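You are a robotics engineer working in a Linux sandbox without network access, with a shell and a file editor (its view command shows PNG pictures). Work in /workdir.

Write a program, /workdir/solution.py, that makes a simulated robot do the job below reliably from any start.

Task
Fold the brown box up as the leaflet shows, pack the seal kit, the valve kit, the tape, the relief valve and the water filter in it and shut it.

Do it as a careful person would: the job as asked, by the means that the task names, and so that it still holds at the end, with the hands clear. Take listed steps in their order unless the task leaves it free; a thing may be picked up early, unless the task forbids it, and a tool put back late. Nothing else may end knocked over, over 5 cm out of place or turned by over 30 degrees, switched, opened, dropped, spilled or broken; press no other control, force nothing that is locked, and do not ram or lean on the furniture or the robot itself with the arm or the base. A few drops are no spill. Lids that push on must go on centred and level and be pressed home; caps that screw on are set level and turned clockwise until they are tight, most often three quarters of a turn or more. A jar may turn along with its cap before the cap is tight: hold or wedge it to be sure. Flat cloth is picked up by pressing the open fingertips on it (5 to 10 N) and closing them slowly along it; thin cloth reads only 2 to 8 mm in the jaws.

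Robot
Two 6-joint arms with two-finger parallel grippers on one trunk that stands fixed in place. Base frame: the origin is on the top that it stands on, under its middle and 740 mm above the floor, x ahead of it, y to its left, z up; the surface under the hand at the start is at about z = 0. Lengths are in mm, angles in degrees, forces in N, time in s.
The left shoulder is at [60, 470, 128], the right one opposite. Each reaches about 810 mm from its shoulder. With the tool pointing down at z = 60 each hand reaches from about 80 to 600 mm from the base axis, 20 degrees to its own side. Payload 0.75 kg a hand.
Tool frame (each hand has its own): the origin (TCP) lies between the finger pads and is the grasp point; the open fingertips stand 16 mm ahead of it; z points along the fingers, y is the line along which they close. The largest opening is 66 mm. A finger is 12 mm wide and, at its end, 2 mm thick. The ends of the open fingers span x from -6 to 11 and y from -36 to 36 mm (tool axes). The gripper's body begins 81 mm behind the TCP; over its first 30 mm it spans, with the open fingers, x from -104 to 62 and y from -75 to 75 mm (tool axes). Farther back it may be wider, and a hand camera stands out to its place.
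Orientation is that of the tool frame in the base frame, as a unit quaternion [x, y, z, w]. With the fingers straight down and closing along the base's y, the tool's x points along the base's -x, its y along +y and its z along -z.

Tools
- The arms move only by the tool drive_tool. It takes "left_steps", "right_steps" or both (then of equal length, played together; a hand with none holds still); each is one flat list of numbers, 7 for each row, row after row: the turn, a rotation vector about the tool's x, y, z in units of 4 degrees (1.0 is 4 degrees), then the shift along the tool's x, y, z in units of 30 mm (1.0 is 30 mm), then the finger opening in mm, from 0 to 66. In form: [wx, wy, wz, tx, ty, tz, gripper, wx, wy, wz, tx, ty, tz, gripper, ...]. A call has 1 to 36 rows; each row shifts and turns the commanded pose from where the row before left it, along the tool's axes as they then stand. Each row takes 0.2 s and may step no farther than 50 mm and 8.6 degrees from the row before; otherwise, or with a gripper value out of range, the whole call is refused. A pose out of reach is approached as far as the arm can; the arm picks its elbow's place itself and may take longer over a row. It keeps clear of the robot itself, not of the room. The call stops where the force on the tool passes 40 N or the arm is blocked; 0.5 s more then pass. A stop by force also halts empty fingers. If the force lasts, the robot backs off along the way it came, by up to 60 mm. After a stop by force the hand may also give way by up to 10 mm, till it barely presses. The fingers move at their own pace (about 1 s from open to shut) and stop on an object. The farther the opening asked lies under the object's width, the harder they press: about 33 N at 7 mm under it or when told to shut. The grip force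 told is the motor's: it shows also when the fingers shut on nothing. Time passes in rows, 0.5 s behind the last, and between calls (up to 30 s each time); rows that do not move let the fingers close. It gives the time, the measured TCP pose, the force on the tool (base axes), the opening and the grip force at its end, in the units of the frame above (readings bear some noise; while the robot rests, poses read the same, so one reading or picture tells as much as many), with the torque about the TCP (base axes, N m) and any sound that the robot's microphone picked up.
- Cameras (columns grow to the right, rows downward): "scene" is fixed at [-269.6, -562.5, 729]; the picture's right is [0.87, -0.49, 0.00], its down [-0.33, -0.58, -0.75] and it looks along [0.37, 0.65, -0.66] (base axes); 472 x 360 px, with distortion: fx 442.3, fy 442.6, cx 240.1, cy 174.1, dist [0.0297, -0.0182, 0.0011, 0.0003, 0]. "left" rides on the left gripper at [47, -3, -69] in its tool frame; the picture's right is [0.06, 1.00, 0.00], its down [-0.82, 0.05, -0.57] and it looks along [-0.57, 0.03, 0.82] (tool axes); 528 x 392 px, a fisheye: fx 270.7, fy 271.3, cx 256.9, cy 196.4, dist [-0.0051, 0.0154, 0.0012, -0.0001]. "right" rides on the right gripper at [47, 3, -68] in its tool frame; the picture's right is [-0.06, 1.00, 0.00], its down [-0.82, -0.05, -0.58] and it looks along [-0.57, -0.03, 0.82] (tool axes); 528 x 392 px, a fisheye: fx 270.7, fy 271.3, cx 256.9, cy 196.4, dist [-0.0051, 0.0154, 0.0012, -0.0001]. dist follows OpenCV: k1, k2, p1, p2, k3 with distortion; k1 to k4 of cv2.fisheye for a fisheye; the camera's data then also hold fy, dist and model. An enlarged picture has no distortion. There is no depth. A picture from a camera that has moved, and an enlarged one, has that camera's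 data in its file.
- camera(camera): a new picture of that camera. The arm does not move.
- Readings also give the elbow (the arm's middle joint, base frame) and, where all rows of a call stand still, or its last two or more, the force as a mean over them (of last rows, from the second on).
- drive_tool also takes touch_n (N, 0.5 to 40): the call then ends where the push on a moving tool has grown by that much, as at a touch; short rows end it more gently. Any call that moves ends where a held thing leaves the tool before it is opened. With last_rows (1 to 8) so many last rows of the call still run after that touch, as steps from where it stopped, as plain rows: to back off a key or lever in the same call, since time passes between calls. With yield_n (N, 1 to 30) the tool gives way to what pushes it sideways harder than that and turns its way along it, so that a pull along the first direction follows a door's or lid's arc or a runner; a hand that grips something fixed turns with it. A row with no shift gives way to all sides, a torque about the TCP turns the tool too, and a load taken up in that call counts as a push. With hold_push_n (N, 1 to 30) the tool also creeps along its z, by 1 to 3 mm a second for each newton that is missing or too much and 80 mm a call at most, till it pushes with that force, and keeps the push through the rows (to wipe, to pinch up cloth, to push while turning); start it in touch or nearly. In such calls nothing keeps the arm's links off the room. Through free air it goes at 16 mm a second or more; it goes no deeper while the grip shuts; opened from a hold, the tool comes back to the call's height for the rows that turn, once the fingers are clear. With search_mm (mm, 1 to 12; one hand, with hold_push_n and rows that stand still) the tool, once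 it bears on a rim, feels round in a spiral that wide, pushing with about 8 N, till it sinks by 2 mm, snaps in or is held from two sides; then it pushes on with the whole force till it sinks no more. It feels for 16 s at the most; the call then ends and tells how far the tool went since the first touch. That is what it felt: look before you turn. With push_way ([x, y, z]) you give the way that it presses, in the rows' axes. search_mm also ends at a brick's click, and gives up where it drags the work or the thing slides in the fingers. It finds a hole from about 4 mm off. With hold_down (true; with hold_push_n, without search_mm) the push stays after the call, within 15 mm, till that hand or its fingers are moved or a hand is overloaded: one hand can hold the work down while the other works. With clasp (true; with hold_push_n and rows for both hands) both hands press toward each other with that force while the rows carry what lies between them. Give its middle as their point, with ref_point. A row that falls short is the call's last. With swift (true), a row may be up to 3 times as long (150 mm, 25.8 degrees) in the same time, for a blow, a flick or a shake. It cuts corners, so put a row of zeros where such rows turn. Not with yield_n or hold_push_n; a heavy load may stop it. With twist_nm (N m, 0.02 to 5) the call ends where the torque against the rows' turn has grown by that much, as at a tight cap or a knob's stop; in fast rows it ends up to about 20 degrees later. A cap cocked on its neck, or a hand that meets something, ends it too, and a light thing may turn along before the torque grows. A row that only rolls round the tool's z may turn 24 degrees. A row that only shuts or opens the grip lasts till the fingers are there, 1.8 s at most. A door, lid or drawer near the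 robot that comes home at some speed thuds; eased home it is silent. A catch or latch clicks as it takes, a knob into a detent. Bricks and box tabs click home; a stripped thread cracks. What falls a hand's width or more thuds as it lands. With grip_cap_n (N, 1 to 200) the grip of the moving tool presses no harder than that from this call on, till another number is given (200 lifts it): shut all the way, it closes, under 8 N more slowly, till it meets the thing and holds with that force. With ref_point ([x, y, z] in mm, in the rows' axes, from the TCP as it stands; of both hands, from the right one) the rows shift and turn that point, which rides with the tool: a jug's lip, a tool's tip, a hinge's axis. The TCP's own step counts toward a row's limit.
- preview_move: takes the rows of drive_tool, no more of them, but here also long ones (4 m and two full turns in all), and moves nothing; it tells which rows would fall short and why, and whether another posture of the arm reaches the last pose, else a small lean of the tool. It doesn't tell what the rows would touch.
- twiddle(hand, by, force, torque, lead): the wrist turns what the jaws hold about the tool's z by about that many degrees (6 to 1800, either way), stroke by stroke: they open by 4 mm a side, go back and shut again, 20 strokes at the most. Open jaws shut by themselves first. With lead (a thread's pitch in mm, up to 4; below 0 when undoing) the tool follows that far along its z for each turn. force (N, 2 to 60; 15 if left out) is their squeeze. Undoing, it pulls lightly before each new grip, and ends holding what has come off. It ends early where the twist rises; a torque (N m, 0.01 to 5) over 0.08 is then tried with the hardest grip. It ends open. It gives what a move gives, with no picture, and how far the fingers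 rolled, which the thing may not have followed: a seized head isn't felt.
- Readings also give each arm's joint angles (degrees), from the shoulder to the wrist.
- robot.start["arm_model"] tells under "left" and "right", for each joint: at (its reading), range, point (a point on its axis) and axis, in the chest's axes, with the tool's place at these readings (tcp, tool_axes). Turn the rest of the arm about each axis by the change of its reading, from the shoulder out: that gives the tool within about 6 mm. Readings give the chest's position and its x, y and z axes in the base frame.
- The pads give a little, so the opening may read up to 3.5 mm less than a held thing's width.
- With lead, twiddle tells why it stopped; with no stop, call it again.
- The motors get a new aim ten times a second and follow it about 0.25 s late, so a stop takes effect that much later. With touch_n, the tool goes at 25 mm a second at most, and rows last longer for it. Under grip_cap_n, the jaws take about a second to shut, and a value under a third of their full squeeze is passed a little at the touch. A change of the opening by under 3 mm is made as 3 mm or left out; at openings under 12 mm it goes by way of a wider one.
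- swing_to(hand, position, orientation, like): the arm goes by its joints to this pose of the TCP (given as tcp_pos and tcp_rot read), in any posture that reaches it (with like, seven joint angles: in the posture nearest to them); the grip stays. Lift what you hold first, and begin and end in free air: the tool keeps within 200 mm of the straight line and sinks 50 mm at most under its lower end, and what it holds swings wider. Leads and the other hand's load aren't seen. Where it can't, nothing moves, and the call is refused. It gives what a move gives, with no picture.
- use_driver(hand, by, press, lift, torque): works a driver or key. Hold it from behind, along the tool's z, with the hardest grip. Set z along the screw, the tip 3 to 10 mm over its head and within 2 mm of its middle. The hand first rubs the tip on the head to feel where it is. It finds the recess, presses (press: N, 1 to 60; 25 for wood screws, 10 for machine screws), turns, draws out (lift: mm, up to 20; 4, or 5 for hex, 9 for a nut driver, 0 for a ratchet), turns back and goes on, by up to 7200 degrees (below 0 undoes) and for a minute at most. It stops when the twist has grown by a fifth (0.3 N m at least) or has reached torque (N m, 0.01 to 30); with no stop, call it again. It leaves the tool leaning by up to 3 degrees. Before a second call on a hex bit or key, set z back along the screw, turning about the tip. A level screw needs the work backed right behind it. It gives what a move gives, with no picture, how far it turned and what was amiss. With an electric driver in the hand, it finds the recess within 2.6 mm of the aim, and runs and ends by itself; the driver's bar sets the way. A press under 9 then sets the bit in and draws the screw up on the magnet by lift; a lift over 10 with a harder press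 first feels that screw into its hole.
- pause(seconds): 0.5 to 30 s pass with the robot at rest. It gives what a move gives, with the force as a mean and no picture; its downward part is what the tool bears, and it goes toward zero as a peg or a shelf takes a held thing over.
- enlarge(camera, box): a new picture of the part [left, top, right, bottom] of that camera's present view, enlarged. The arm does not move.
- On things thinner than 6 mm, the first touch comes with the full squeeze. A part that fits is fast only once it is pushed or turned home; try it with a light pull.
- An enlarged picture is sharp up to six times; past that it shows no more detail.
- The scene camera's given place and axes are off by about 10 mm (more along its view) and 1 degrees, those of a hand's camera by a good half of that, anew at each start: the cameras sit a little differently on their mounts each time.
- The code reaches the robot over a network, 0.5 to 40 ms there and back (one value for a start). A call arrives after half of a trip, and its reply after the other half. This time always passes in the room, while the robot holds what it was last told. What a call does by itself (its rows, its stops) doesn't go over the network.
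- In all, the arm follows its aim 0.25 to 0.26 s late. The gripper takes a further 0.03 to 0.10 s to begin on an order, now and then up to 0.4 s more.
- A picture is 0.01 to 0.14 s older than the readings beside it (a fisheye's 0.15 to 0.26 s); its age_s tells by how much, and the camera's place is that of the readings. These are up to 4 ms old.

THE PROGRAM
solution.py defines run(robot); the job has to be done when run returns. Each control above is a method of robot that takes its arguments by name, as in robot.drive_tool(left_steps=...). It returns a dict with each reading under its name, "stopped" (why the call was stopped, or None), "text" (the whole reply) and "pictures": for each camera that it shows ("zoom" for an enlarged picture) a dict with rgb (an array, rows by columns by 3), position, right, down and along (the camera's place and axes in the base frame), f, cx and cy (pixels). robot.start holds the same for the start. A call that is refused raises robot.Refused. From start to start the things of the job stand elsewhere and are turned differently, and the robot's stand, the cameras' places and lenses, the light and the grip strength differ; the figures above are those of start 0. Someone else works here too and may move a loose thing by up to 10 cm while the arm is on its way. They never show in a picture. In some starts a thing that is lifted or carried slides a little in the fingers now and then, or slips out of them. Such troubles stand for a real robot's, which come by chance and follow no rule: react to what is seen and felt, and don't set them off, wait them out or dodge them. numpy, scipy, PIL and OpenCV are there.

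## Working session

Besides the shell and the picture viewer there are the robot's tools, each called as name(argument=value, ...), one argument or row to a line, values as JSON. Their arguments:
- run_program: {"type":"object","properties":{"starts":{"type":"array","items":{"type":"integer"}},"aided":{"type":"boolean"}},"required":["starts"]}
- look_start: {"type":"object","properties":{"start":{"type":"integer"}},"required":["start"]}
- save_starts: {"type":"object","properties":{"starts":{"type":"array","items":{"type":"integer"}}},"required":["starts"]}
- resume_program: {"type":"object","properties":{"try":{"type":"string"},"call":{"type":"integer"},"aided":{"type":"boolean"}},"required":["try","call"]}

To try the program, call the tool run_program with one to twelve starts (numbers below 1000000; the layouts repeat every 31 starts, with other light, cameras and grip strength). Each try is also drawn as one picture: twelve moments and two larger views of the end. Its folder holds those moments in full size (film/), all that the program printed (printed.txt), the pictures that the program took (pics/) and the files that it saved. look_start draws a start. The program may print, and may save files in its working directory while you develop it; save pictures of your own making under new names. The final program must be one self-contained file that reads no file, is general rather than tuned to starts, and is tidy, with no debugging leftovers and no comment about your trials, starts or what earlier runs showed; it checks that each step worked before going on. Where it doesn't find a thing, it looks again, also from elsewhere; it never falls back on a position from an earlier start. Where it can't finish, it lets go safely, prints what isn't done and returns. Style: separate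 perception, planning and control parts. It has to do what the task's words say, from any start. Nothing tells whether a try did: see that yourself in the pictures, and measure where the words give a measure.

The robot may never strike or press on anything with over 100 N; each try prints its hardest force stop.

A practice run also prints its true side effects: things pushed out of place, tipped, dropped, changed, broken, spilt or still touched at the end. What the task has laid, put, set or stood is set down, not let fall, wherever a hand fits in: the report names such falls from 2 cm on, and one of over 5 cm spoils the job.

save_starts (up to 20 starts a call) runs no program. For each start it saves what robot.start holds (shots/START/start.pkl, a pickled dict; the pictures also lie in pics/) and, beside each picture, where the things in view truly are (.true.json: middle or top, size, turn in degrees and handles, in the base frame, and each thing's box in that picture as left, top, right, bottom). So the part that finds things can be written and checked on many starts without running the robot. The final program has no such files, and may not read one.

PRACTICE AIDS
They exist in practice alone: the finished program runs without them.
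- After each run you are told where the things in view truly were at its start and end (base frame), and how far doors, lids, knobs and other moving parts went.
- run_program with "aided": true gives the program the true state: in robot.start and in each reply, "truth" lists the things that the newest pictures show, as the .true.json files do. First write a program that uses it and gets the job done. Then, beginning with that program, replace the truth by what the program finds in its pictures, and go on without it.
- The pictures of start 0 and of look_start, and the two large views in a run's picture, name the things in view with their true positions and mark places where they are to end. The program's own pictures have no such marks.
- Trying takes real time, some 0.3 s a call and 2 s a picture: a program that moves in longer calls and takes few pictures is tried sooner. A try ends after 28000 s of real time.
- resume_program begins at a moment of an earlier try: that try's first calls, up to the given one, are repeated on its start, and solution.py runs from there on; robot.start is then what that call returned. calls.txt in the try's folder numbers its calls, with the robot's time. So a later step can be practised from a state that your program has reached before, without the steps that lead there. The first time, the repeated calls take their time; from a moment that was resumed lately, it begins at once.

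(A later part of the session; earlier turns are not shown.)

```bash
cd /workdir && ls && wc -l src/*.py dev/*.py
```

```text
dev
dry.py
last.sh
log.sh
mk.sh
mont.py
old
pics
runs
shots
solution.py
src
start0
sub.py
view
  138 src/a_geometry.py
  141 src/b_models.py
  301 src/c_perception.py
  151 src/e_planning.py
  175 src/f_control.py
   91 src/g_job.py
   56 dev/ctl.py
   90 dev/dbg.py
   21 dev/e.py
   40 dev/fit0.py
   26 dev/kin.py
   98 dev/lib0.py
   16 dev/off.py
    2 dev/s2.py
 1346 total
```

```bash
cd /workdir && cat src/a_geometry.py src/b_models.py
```

```text
"""Folds a flat roll-front mailer box, packs five spares into it and shuts it.

The file has five parts: models (arm, hand and box), perception, planning, control and the job.
Lengths are in mm, angles in degrees, forces in N.
"""
import itertools
from dataclasses import dataclass, field, replace

import cv2
import numpy as np
from scipy.optimize import least_squares, minimize
from scipy.spatial.distance import cdist
from scipy.spatial.transform import Rotation


class Trouble(Exception):
    """A step did not work."""


# ======================================================================================
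# Models
# ======================================================================================

X, Y, Z = np.eye(3)
ZERO = np.zeros(3)
DOWN = np.diag([-1.0, 1.0, -1.0])       # tool pointing down, closing along y
TIP = np.array([3.0, 0.0, 16.0])        # middle of the fingertips, in the tool frame
OPEN = 66.0


def vec(*values):
    return np.array(values, float)


def unit(v):
    v = np.asarray(v, float)
    return v / np.maximum(np.linalg.norm(v, axis=-1, keepdims=True), 1e-12)


def sin(degrees):
    return np.sin(np.radians(degrees))


def cos(degrees):
    return np.cos(np.radians(degrees))


def atan2(y, x):
    return np.degrees(np.arctan2(y, x))


def wrap(degrees, period=360.0):
    return (degrees + period / 2) % period - period / 2


def turn(axis, degrees):
    """Rotation matrices about a unit axis, one for each angle."""
    k = np.array([[0, -axis[2], axis[1]], [axis[2], 0, -axis[0]], [-axis[1], axis[0], 0]])
    degrees = np.asarray(degrees, float)[..., None, None]
    return np.eye(3) + sin(degrees) * k + (1 - cos(degrees)) * (k @ k)


def from_rotvec(degrees):
    return turn(unit(degrees), np.linalg.norm(degrees))


def to_rotvec(matrix):
    return np.degrees(Rotation.from_matrix(matrix).as_rotvec())


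class Kinematics:
    """Closed-form kinematics of one arm. All methods take arrays of poses or joint angles."""

    REAL_JOINTS = [0, 1, 3, 4, 5, 6]

    def __init__(self, model, chest):
        points = np.array(model["point"]) + chest
        upper = points[3] - points[1]
        mirror = np.sign(model["axis"][0][2])
        self.signs = vec(mirror, 1, 1, mirror, 1, mirror)
        ahead = turn(Z, mirror * model["at"][0]) @ X
        self.shoulder = points[1]
        self.upper = np.linalg.norm(upper)
        self.crook = atan2(upper @ ahead, upper[2]) - model["at"][1]
        self.fore = np.linalg.norm(points[5] - points[3])
        self.hand = np.linalg.norm(np.array(model["tcp"]) + chest - points[5])
        self.low, self.high = np.array(model["range"])[self.REAL_JOINTS].T
        self.low[2] = self.crook + 12       # keeps the elbow from locking straight

    def links(self, q):
        """Elbow, wrist, TCP, tool orientation and the six joint axes."""
        q1, q2, q3, q4, q5, q6 = np.moveaxis(np.asarray(q, float), -1, 0)
        waist = turn(Z, q1)
        forearm = waist @ turn(Y, q2 + q3) @ turn(Z, q4)
        tool = forearm @ turn(Y, q5) @ turn(Z, q6)
        elbow = self.shoulder + self.upper * (waist @ turn(Y, q2 + self.crook))[..., 2]
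        wrist = elbow + self.fore * forearm[..., 2]
        axes = np.stack([waist[..., 2], waist[..., 1], waist[..., 1],
                         forearm[..., 2], forearm[..., 1], tool[..., 2]], -2)
        return elbow, wrist, wrist + self.hand * tool[..., 2], tool, axes

    def forward(self, q):
        return self.links(q)[2:4]

    def inverse(self, tcp, tool, near=None):
        """Joint angles, elbow up and straight if out of reach. `near` picks the wrist's posture."""
        to_wrist = tcp - self.hand * tool[..., 2] - self.shoulder
        span = np.linalg.norm(to_wrist, axis=-1)
        stretch = (span ** 2 - self.upper ** 2 - self.fore ** 2) / (2 * self.upper * self.fore)
        bend = np.degrees(np.arccos(np.clip(stretch, -1, 1)))
        q1 = atan2(to_wrist[..., 1], to_wrist[..., 0])
        q2 = (atan2(np.hypot(to_wrist[..., 0], to_wrist[..., 1]), to_wrist[..., 2]) - self.crook
              - atan2(self.fore * sin(bend), self.upper + self.fore * cos(bend)))
        q3 = bend + self.crook
        rest = np.swapaxes(turn(Z, q1) @ turn(Y, q2 + q3), -1, -2) @ tool
        q = np.stack([q1, q2, q3, atan2(rest[..., 1, 2], rest[..., 0, 2]),
                      atan2(np.hypot(rest[..., 0, 2], rest[..., 1, 2]), rest[..., 2, 2]),
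                      atan2(rest[..., 2, 1], -rest[..., 2, 0])], -1)
        if near is None:
            return q
        flipped = wrap(q * vec(1, 1, 1, 1, -1, 1) + vec(0, 0, 0, 180, 0, 180))
        return np.where(np.abs(wrap(q[..., 3:4] - near[3])) > 90, flipped, q)

    def room(self, q):
        """Degrees left to the nearest joint limit; negative out of reach."""
        return np.minimum(q - self.low, self.high - q).min(-1)

    def torques(self, q, point, force):
        """Joint torques (N m) that make the hand push with `force` at `point` (tool frame)."""
        elbow, wrist, tcp, tool, axes = self.links(q)
        pivots = np.array([self.shoulder, self.shoulder, elbow, wrist, wrist, wrist])
        return np.cross(axes, tcp + tool @ point - pivots) @ force / 1000

    def weight_levers(self, q):
        """Lever (m) of gravity about each joint for the upper arm, forearm, tool z and tool x."""
        elbow, wrist, _, tool, axes = self.links(q)
        parts = np.array([elbow - self.shoulder, wrist - elbow, 100 * tool[:, 2], 100 * tool[:, 0]])
        return axes @ np.cross(parts, -Z).T / 1000


# Balls (x, y, z, radius) that cover the hand's body in the tool frame, and one finger's at gap 0.
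BODY_BALLS = np.array(
    [(0, y, -95, 22) for y in (-58, -29, 0, 29, 58)]
    + [(50, 0, -74, 14), (30, 0, -82, 12), (-82, 0, -103, 27), (-62, 0, -115, 24),
       (-35, 0, -110, 18), (-3, 0, -130, 27), (0, 0, -165, 35), (0, 0, -200, 38)], float)
FINGER_BALLS = np.array(
    [(3 - back / 22 + side * spread, 0.75 + 0.255 * min(back, 55), 16 - back, radius)
     for back, spread, radius in ((3, 3, 3), (9, 4, 4), (17, 4.5, 5.5), (28, 6.5, 7), (42, 9, 9),
                                  (56, 13, 11), (70, 14, 11), (86, 8, 12))
     for side in (-1, 1)])


def arm_balls(kinematics, q, gap):
    """Centres and radii of balls that cover the fingers, the hand and the arm, in this order."""
    finger = FINGER_BALLS + vec(0, gap / 2, 0, 0)
    hand = np.vstack([finger, finger * vec(1, -1, 1, 1), BODY_BALLS])
    elbow, wrist, tcp, tool, _ = kinematics.links(q)
    elbow, wrist = elbow[..., None, :], wrist[..., None, :]
    along = np.linspace(0.15, 1, 6)[:, None]
    centres = np.concatenate([tcp[..., None, :] + hand[:, :3] @ np.swapaxes(tool, -1, -2),
                              wrist + along * (elbow - wrist),
                              elbow + along * (kinematics.shoulder - elbow)], -2)
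    return centres, np.r_[hand[:, 3], np.full(6, 34.0), np.full(6, 45.0)]


CARD = 3.0          # thickness of the card


@dataclass(frozen=True)
class Panel:
    """A rigid part of the blank, in the flat blank's frame: x to its right, y toward its lid."""
    parent: str
    hinge: tuple            # a point of its crease
    outward: tuple          # direction from the crease across the panel
    outline: tuple


def make_panels():
    def whole(half):
        return tuple(half) + tuple((-x, y) for x, y in reversed(half))

    panels = {
        "base": Panel("", (0, 0), (0, 1), whole([(106.5, -81.5), (106.5, 81.5)])),
        "front": Panel("base", (0, -81.5), (0, -1), whole([(108, -134.6), (108, -81.5)])),
        "rim": Panel("front", (0, -134.6), (0, -1), whole([(103.5, -141.5), (103.5, -134.6)])),
        "inner": Panel("rim", (0, -141.5), (0, -1), whole(
            [(41.5, -192.1), (44, -195.1), (73.5, -195.1), (76.5, -192.1), (100.3, -192.1),
             (103.4, -141.5)])),
        "back": Panel("base", (0, 81.5), (0, 1), whole([(106.2, 81.5), (106.2, 134.6)])),
        "lid": Panel("back", (0, 134.6), (0, 1), whole([(102.3, 134.6), (102.3, 287.7)])),
        "flap": Panel("lid", (0, 287.7), (0, 1), whole([(96.5, 287.7), (85, 332)])),
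    }
    side = [(106.5, -78.5), (159.5, -78.5), (159.5, 78.5), (106.5, 78.5)]
    ear = [(110, 78.5), (157.5, 78.5), (157.5, 118.3), (147.5, 137.7), (110, 137.7)]
    wing = [(102.3, 141.2), (111, 143), (119.3, 148.3), (128.3, 158), (137.8, 172.5), (146.6, 190),
            (146.6, 263.3), (102.3, 280.6)]
    for name, s in (("right", 1), ("left", -1)):
        panels[f"{name} side"] = Panel(
            "base", (s * 106.5, 0), (s, 0), tuple((s * x, y) for x, y in side))
        panels[f"{name} wing"] = Panel(
            "lid", (s * 102.3, 215), (s, 0), tuple((s * x, y) for x, y in wing))
        for end, e in (("back", 1), ("front", -1)):
            panels[f"{name} {end} ear"] = Panel(
                f"{name} side", (s * 134, e * 78.5), (0, e), tuple((s * x, e * y) for x, y in ear))
    return panels


PANELS = make_panels()
HINGES = [name for name in PANELS if name != "base"]
SLOTS = [((s * 40.3, -77.3), (s * 77.2, -77.3), (s * 77.2, -72.7), (s * 40.3, -72.7)) for s in (1, -1)]


def outline_distance(outline, points):
    """Distance of points in a plane from a polygon's border, negative inside."""
    start = np.array(outline)
    step = np.roll(start, -1, 0) - start
    dx, dy = points[..., None, 0] - start[:, 0], points[..., None, 1] - start[:, 1]
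    share = np.clip((dx * step[:, 0] + dy * step[:, 1]) / (step ** 2).sum(1), 0, 1)
    distance = np.hypot(dx - share * step[:, 0], dy - share * step[:, 1]).min(-1)
    crossed = ((dy < 0) != (dy < step[:, 1])) & ((dx * step[:, 1] - dy * step[:, 0]) * step[:, 1] < 0)
    return np.where(crossed.sum(-1) % 2, -distance, distance)


@dataclass(frozen=True)
class Placed:
    """Something that stands on the table."""
    x: float
    y: float
    yaw: float

    @property
    def axes(self):
        return turn(Z, self.yaw)

    def at(self, x, y, z):
        """A point of its own frame, in the base frame."""
        return vec(self.x, self.y, 0) + self.axes @ vec(x, y, z)

    def local(self, points):
        return (points - vec(self.x, self.y, 0)) @ self.axes


@dataclass(frozen=True)
class Box(Placed):
    """Where the box stands and how far each crease is folded."""
    angles: dict = field(default_factory=lambda: dict.fromkeys(HINGES, 0.0))

    def folded(self, angles):
        return replace(self, angles={**self.angles, **angles})

    def frames(self):
        """For each panel the rotation and shift from the flat blank's frame to the base frame."""
        frames = {"base": (self.axes, vec(self.x, self.y, 0))}
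        for name in HINGES:
            panel = PANELS[name]
            rotation, shift = frames[panel.parent]
            hinge = vec(*panel.hinge, CARD / 2)
            own = rotation @ turn((panel.outward[1], -panel.outward[0], 0), self.angles[name])
            frames[name] = own, shift + (rotation - own) @ hinge
        return frames

    def distance(self, points, without=()):
        """Distance of points from the card."""
        nearest = np.full(points.shape[:-1], 1e3)
        for name, (rotation, shift) in self.frames().items():
            if name not in without:
                corners = np.array(PANELS[name].outline)
                low, high = vec(*corners.min(0), 0), vec(*corners.max(0), CARD)
                nearest = np.minimum(nearest, block_distance((points - shift) @ rotation, low, high))
        return nearest


def block_distance(points, low, high):
    beyond = np.maximum(low - points, points - high)
    return np.sqrt((np.maximum(beyond, 0) ** 2).sum(-1)) + np.minimum(beyond.max(-1), 0)


LEAFLET = vec(210, 96, 265)     # half width, half depth and height of the leaning leaflet
BOARD = vec(150, 110, 36)       # half length, half width and height of the board with the spares
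```

```bash
cd /workdir && cat src/e_planning.py src/f_control.py src/g_job.py
```

```text
# ======================================================================================
# Planning
# ======================================================================================

@dataclass(frozen=True)
class Aim:
    """The tool's point `contact` is to be at `point`, pushing with `force`; gap None keeps the grip."""
    point: np.ndarray
    tool: np.ndarray
    gap: float = None
    force: np.ndarray = field(default_factory=ZERO.copy)
    contact: np.ndarray = field(default_factory=TIP.copy)

    @property
    def tcp(self):
        return self.point - self.tool @ self.contact

    def moved(self, shift, **changes):
        """The same aim shifted, and without force unless one is given."""
        return replace(self, **{"point": self.point + shift, "force": ZERO, **changes})


def posture(roll, lean=0.0, toward=0.0):
    """The downward tool, rolled about the vertical, its fingers then leant toward a bearing."""
    return turn(turn(Z, toward) @ -Y, lean) @ turn(Z, roll) @ DOWN


def segment_distance(points, start, end):
    share = np.clip((points - start) @ (end - start) / ((end - start) ** 2).sum(), 0, 1)
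    return np.linalg.norm(points - start - share[..., None] * (end - start), axis=-1)


@dataclass
class Room:
    """What stands on the table, as far as it is known."""
    box: Box = None
    leaflet: Placed = None
    board: Placed = None

    def distance(self, points):
        """Distance from everything that must not be touched: camera mast, leaflet and spares."""
        nearest = np.minimum(segment_distance(points, vec(0, 0, 60), vec(-170, 0, 700)) - 27,
                             np.maximum(np.hypot(points[..., 0], points[..., 1]) - 48, points[..., 2] - 55))
        if self.leaflet:
            local = self.leaflet.local(points)
            face = (local - vec(0, -LEAFLET[1], 0)) @ unit(vec(0, -LEAFLET[2], 2 * LEAFLET[1]))
            nearest = np.minimum(nearest, np.maximum(block_distance(local, LEAFLET * vec(-1, -1, 0), LEAFLET), face))
        if self.board:
            nearest = np.minimum(nearest, block_distance(self.board.local(points), BOARD * vec(-1, -1, 0), BOARD))
        return nearest


class Planner:
    """Finds postures and ways for one arm among the things on the table and the other arm."""

    def __init__(self, arm, room, other_balls):
        self.arm, self.room, self.other_balls = arm, room, other_balls

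    def clearance(self, q, gap, box=None, working=False):
        """Free space round the arm for each row of joint angles; working fingers may touch."""
        centres, radii = self.arm.balls(np.atleast_2d(q), gap)
        free = self.room.distance(centres)
        if self.other_balls:
            between = cdist(centres.reshape(-1, 3), self.other_balls[0]) - self.other_balls[1]
            free = np.minimum(free, between.min(1).reshape(free.shape) - 8)
        work = centres[..., 2]
        if box or self.room.box:
            work = np.minimum(work, (box or self.room.box).distance(centres))
        first = 2 * len(FINGER_BALLS) if working else 0
        free[:, first:] = np.minimum(free, work)[:, first:]
        return (free - radii).min(1)

    def merit(self, aims, boxes=None):
        """How well the arm can run through the aims: mm of free space, less for awkward joints."""
        q = self.arm.joints_for(aims)
        room = self.arm.kinematics.room(q).min()
        leap = np.abs(np.diff(q, axis=0)).max(initial=0)
        if room < 2 or q[:, 4].min() < 12 or leap > 120:
            return -100.0 + min(room, 0)
        gap = max(self.arm.gap if aim.gap is None else aim.gap for aim in aims)
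        if boxes:
            free = min(self.clearance(row, gap, box, True)[0] for row, box in zip(q, boxes))
        else:
            free = self.clearance(q, gap, working=True).min()
        awkward = max(0, 12 - room) + max(0, 30 - q[:, 4].min()) + max(0, 55 - q[:, 2].min())
        return min(free, 20) - 0.2 * awkward - 0.01 * np.abs(q[:, 3]).max()

    def route(self, goal, gap):
        """Joint angles to pass through on a free way to the goal."""
        start = self.arm.q
        needed = min(25.0, self.clearance([start, goal], gap).min() - 2)
        random = np.random.default_rng(0)
        ways = [[start, goal]]
        lifts = (0, 40, 90, 160, 240)
        for before, after in itertools.product(lifts, lifts):
            ways.append([start, self.raised(start, before), self.raised(goal, after), goal])
        for _ in range(150):
            middle = self.raised((start + goal) / 2, 120) + random.normal(size=6) * vec(20, 25, 25, 15, 25, 30)
            ways.append([start, self.raised(start, random.uniform(0, 120)), middle,
                         self.raised(goal, random.uniform(0, 120)), goal])
        ways.sort(key=lambda way: np.linalg.norm(np.diff(way, axis=0) * vec(1, 1, 1, .3, .4, .2), axis=1).sum())
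        best, most = None, -np.inf
        for way in ways:
            q = np.vstack([np.linspace(a, b, 2 + int(np.abs((b - a) * vec(1, 1, 1, .5, .5, .3)).max() / 2.5))
                           for a, b in zip(way, way[1:])])
            if self.arm.kinematics.room(q).min() < min(0, self.arm.kinematics.room(start)):
                continue
            if self.clearance(q[::5], gap).min() > most and self.clearance(q, gap).min() > most:
                best, most = way, self.clearance(q, gap).min()
                if most >= needed:
                    break
        if most < min(needed, 4):
            raise Trouble(f"the {self.arm.hand} arm has no free way")
        return best

    def raised(self, q, height):
        """The same wrist angles with the wrist so much higher."""
        tcp, tool = self.arm.kinematics.forward(q)
        higher = self.arm.kinematics.inverse(tcp + height * Z, tool, q)
        if self.arm.kinematics.room(higher) > 2 and higher[4] > 12:
            return higher
        return q - vec(0, height / 10, 0, 0, 0, 0)

    def lookouts(self, mount, targets, distances, count=400):
        """Free postures from which the hand's camera sees one of the targets."""
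        random = np.random.default_rng(1)
        place, axes = mount
        gaze = axes @ unit(vec(0, -0.3, 1))     # above the fingers, which fill the picture's foot
        aims = []
        for _ in range(count):
            target = targets[random.integers(len(targets))]
            away = target - self.arm.kinematics.shoulder
            bearing = atan2(away[1], away[0])
            tool = posture(bearing + random.uniform(-160, 160), random.uniform(0, 50),
                           bearing + random.uniform(-130, 130))
            aims.append(Aim(target, tool, contact=place + random.uniform(*distances) * gaze))
        q = self.arm.joints_for(aims)
        steep = np.array([(aim.tool @ gaze)[2] < -0.6 for aim in aims])
        q = q[steep & (self.arm.kinematics.room(q) > 10) & (q[:, 4] > 22) & (np.abs(q[:, 3]) < 70)]
        return q[self.clearance(q, OPEN) > 40] if len(q) else q


def spread_out(postures, count):
    """So many of the postures as unlike each other as can be, in the order of their roll."""
    scaled = postures * vec(2, 2, 2, 1.5, 1.5, 0.5)
    chosen = [np.linalg.norm(scaled - scaled.mean(0), axis=1).argmin()]
    while len(chosen) < min(count, len(postures)):
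        chosen.append(cdist(scaled, scaled[chosen]).min(1).argmax())
    return sorted(postures[chosen], key=lambda q: q[5])


# ======================================================================================
# Control
# ======================================================================================

class Link:
    """The calls to the robot, and its latest readings."""

    def __init__(self, robot):
        self.robot = robot
        self.readings = robot.start

    def call(self, name, **arguments):
        try:
            reply = getattr(self.robot, name)(**arguments)
        except self.robot.Refused as refusal:
            raise Trouble(f"{name} was refused: {refusal}") from refusal
        if "left_tcp_pos" in reply:
            self.readings = reply
        return reply


class Arm:
    """Moves one hand to true poses, allowing for the errors, sag and friction of its soft joints."""

    WEIGHTS = vec(22.7, 14.2, 9.4, -1.7)                # N, to go with Kinematics.weight_levers
    SAG = vec(0, 0.14, 0.11, 0.3, 0.3, 0)               # degrees for each N m of weight
    GIVE = vec(0.7, 0.125, 0.135, 0.4, 0.8, 3.0)        # degrees for each N m of push
    LAG = vec(0.28, 0.38, 0.55, 0.18, 0.15, 0.35)       # degrees that friction holds a joint back
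    LOADED_LAG = vec(0, 0.035, 0, 0, 0, 0)              # the same for each N m of weight

    def __init__(self, link, hand):
        self.link, self.hand = link, hand
        start = link.readings
        self.kinematics = Kinematics(start["arm_model"][hand], vec(*start["chest position"]))
        self.errors = ArmErrors()
        tcp, tool = self.read_pose()
        camera = View(hand, start["pictures"][hand])
        self.mount = (camera.position - tcp) @ tool, tool.T @ camera.axes
        self.gap = OPEN
        self.restart()

    def restart(self):
        """Takes the arm as it stands. What the robot now holds as its command is known roughly only."""
        self.q = self.joints()
        self.aim = self.pose()
        self.lead, self.bias = np.zeros(6), np.zeros(6)
        self.commanded = self.command(self.q, ZERO, TIP)
        self.in_step = False

    def read(self, name):
        return self.link.readings[f"{self.hand}_{name}"]

    def read_pose(self):
        return vec(*self.read("tcp_pos")), Rotation.from_quat(self.read("tcp_rot")).as_matrix()

    def read_joints(self):
        rounded = np.array(self.read("joint angles"))[Kinematics.REAL_JOINTS] * self.kinematics.signs
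        return self.kinematics.inverse(*self.read_pose(), rounded)

    def joints(self):
        return self.read_joints() + self.errors.joints

    def aim_of(self, q, contact=TIP):
        tcp, tool = self.kinematics.forward(q)
        return Aim(tcp + self.errors.base + tool @ contact, tool, contact=contact)

    def pose(self, contact=TIP):
        """Where the hand truly is."""
        return self.aim_of(self.joints(), contact)

    def miss(self):
        """From the last aim to where its point truly is."""
        return self.pose(self.aim.contact).point - self.aim.point

    def joints_for(self, aims, near=None):
        return self.kinematics.inverse(np.array([aim.tcp for aim in aims]) - self.errors.base,
                                       np.array([aim.tool for aim in aims]), near)

    def balls(self, q=None, gap=None):
        centres, radii = arm_balls(self.kinematics, self.joints() if q is None else q,
                                   self.read("finger_gap") if gap is None else gap)
        return centres + self.errors.base, radii

    def command(self, q, force, contact):
        """The pose to ask for so that the joints come to rest at q and push with the force."""
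        weight = self.kinematics.weight_levers(q) @ self.WEIGHTS
        return self.kinematics.forward(
            q - self.errors.joints - self.bias - self.SAG * weight
            + self.lead * (self.LAG + self.LOADED_LAG * np.abs(weight))
            + self.GIVE * self.kinematics.torques(q, contact, force))

    def rows_to(self, q, aim):
        """The rows of drive_tool for one small step, to the joint angles that belong to the aim."""
        self.lead = np.clip(self.lead + (q - self.q) / 0.08, -1, 1)
        self.q, self.aim = q, aim
        self.gap = self.gap if aim.gap is None else aim.gap
        (tcp, tool), self.commanded = self.commanded, self.command(q, aim.force, aim.contact)
        shift, twist = self.commanded[0] - tcp, to_rotvec(tool.T @ self.commanded[1])
        parts = 1 + int(max(np.linalg.norm(shift) / 48, np.linalg.norm(twist) / 8.4))
        return [[*(twist / parts / 4), *(shift / parts / 30 @ tool @ from_rotvec(twist * k / parts)), self.gap]
                for k in range(parts)]

    def rows_along(self, aims, speed=60.0, rest=0):
        """Rows that run straight from aim to aim at so many mm a second, then stand still."""
        steps, last = [], self.aim
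        for aim in aims:
            start = last.tcp + last.tool @ aim.contact
            twist = to_rotvec(last.tool.T @ aim.tool)
            count = 1 + int(max(np.linalg.norm(aim.point - start) / (0.2 * speed),
                                np.linalg.norm(twist) / min(7.0, 0.3 * speed),
                                np.linalg.norm(aim.force - last.force) / 5))
            for share in np.arange(1, count + 1) / count:
                steps.append(replace(aim, point=start + share * (aim.point - start),
                                     tool=last.tool @ from_rotvec(share * twist),
                                     force=last.force + share * (aim.force - last.force)))
            last = aim
        steps += [last] * rest
        joints = self.joints_for(steps, self.q)
        if self.kinematics.room(joints).min() < min(0, self.kinematics.room(self.q)) - 1:
            raise Trouble(f"the {self.hand} arm does not reach")
        return [row for q, step in zip(joints, steps) for row in self.rows_to(q, step)]

    def rows_through(self, way, gap=None):
        """Rows that run through a list of joint angles, easing in and out."""
        way = np.array(way)
        change = np.abs(np.diff(way, axis=0))
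        length = np.r_[0, np.cumsum(np.linalg.norm(change / vec(3.5, 4, 5, 7.5, 7.5, 7.5), axis=1) + 1e-6)]
        pace = np.ones(int(length[-1]) + 3)
        pace[[0, -2, -1]] = 0.5, 0.6, 0.25
        along = np.cumsum(pace) / pace.sum() * length[-1]
        joints = np.array([np.interp(along, length, way[:, k]) for k in range(6)]).T
        return [row for q in joints for row in self.rows_to(q, replace(self.aim_of(q), gap=gap))]

    def follow(self, aims, speed=60.0, rest=0, **options):
        return play({self: self.rows_along(aims, speed, rest)}, **options)

    def shift(self, by, speed=60.0, rest=0, **changes):
        return self.follow([self.aim.moved(by, **changes)], speed, rest)

    def trim(self):
        """In free air: takes what the joints are still off by into all further commands."""
        off = self.joints() - self.q
        self.bias = np.clip(self.bias + 0.8 * off, -1.5, 1.5)
        self.q = self.joints()

    def swing(self, q):
        """Goes there by the robot's own joint move, after which its command is known exactly."""
        self.lead, self.bias = np.sign(q - self.q), np.zeros(6)
        tcp, tool = self.command(q, ZERO, TIP)
        like = np.insert(q * self.kinematics.signs, 2, 0)
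        reply = self.link.call("swing_to", hand=self.hand, position=tcp.tolist(), like=like.tolist(),
                               orientation=Rotation.from_matrix(tool).as_quat().tolist())
        self.q, self.aim, self.commanded, self.in_step = q, self.aim_of(q), (tcp, tool), True
        if reply["stopped"]:
            self.restart()
            raise Trouble(reply["stopped"])


def play(rows, **options):
    """Runs rows for one arm or for both together; gives the text of the replies."""
    link = next(iter(rows)).link
    count = max(len(own) for own in rows.values())
    rows = {arm: own + [[0] * 6 + [arm.gap]] * (count - len(own)) for arm, own in rows.items()}
    text = ""
    for first in range(0, count, 36):
        steps = {f"{arm.hand}_steps": np.ravel(own[first:first + 36]).tolist() for arm, own in rows.items()}
        reply = link.call("drive_tool", **steps, **options)
        text += reply["text"]
        if reply["stopped"] or "out of reach" in reply["text"]:
            for arm in rows:
                arm.restart()
            raise Trouble(reply["stopped"] or "a move fell short")
    return text


class Cell:
    """Both arms, the cameras and what is known of the table."""

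    def __init__(self, robot):
        self.link = Link(robot)
        self.arms = {hand: Arm(self.link, hand) for hand in ("left", "right")}
        self.room = Room()
        self.colour = CardColour()
        self.scene = View("scene", robot.start["pictures"]["scene"])

    @property
    def box(self):
        return self.room.box

    def other(self, arm):
        return self.arms["left" if arm.hand == "right" else "right"]

    def planner(self, arm):
        return Planner(arm, self.room, self.other(arm).balls())

    def travel(self, arm, goal, gap=None):
        """Goes through free air to an aim or to joint angles."""
        if isinstance(goal, Aim):
            goal, gap = arm.joints_for([goal])[0], goal.gap
        way = self.planner(arm).route(goal, max(arm.read("finger_gap"), gap or 0))
        arm.bias = np.zeros(6)
        play({arm: arm.rows_through(way, gap)})

    def look(self, arm):
        """A picture by the hand's camera, with that camera's true place."""
        self.link.call("pause", seconds=0.5)
        view = View(arm.hand, self.link.call("camera", camera=arm.hand)["pictures"][arm.hand])
        view.joints = arm.read_joints()
        view.position, view.axes = arm.errors.camera_place(arm.kinematics, view)
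        view.hands = self.hand_balls()
        return view

    def hand_balls(self):
        return tuple(np.concatenate(parts) for parts in zip(*(arm.balls() for arm in self.arms.values())))

    def zoom(self, point, width):
        """An enlarged picture by the scene camera of so many mm round a point."""
        scene = self.scene
        half = vec(0.5, 0.38) * width * scene.focal / np.linalg.norm(point - scene.position)
        size = vec(*scene.rgb.shape[1::-1])
        middle = np.clip(scene.project(point), np.minimum(half, size / 2), np.maximum(size - half, size / 2))
        corners = np.r_[np.maximum(middle - half, 0), np.minimum(middle + half, size)]
        reply = self.link.call("enlarge", camera="scene", box=corners.astype(int).tolist())
        view = View("scene", reply["pictures"]["zoom"])
        view.position, view.axes = scene.position, scene.axes @ scene.told[1].T @ view.axes
        view.hands = self.hand_balls()
        return view

    def resting(self, arm):
        """Joint angles with the hand high and drawn back to its own side."""
        toward = self.box.at(0, 0, 0) - arm.kinematics.shoulder
        return vec(0.7 * atan2(toward[1], toward[0]), -38, 112, 0, 88, 0)

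    def rest(self, arm):
        self.travel(arm, self.resting(arm))

    def find_blank(self):
        box, seen = search_blank(self.scene, self.colour, vec(120, 0), 320, range(0, 360, 6))
        self.colour.learn(self.scene, box)
        box, seen = search_blank(self.scene, self.colour, vec(box.x, box.y), 40, box.yaw + np.arange(-6, 7, 2))
        self.room.box, _ = fit_box([self.scene], box, self.colour, {"x": 10, "y": 10, "yaw": 3}, (6, 3))
        self.back, self.front = sorted(self.arms.values(), key=lambda arm: -box.local(arm.kinematics.shoulder)[1])

    def calibrate(self):
        """Learns the errors of arms and cameras from pictures of the flat blank."""
        kinematics = {hand: arm.kinematics for hand, arm in self.arms.items()}
        sightings = []
        for arm in (self.back, self.front):
            targets = [self.box.at(x, y, 0) for x in (-110, 0, 110) for y in (-130, -60, 60, 130)]
            for q in spread_out(self.planner(arm).lookouts(arm.mount, targets, (170, 260), 900), 7):
                self.travel(arm, q)
                view = self.look(arm)
                edges = align_view(view, self.box, self.colour)
                if len(edges[0]) > 50:
                    sightings.append((view, edges))
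                    errors, self.room.box, miss = fit_arm_errors(
                        kinematics, sightings, {hand: a.errors for hand, a in self.arms.items()}, self.box)
                    for hand, own in errors.items():
                        self.arms[hand].errors = own
                    note("calib", arm.hand, len(edges[0]), round(miss, 2))
            self.rest(arm)
        self.scene = View("scene", self.link.call("camera", camera="scene")["pictures"]["scene"])
        self.scene.hands = self.hand_balls()
        align_view(self.scene, self.box, self.colour)
```

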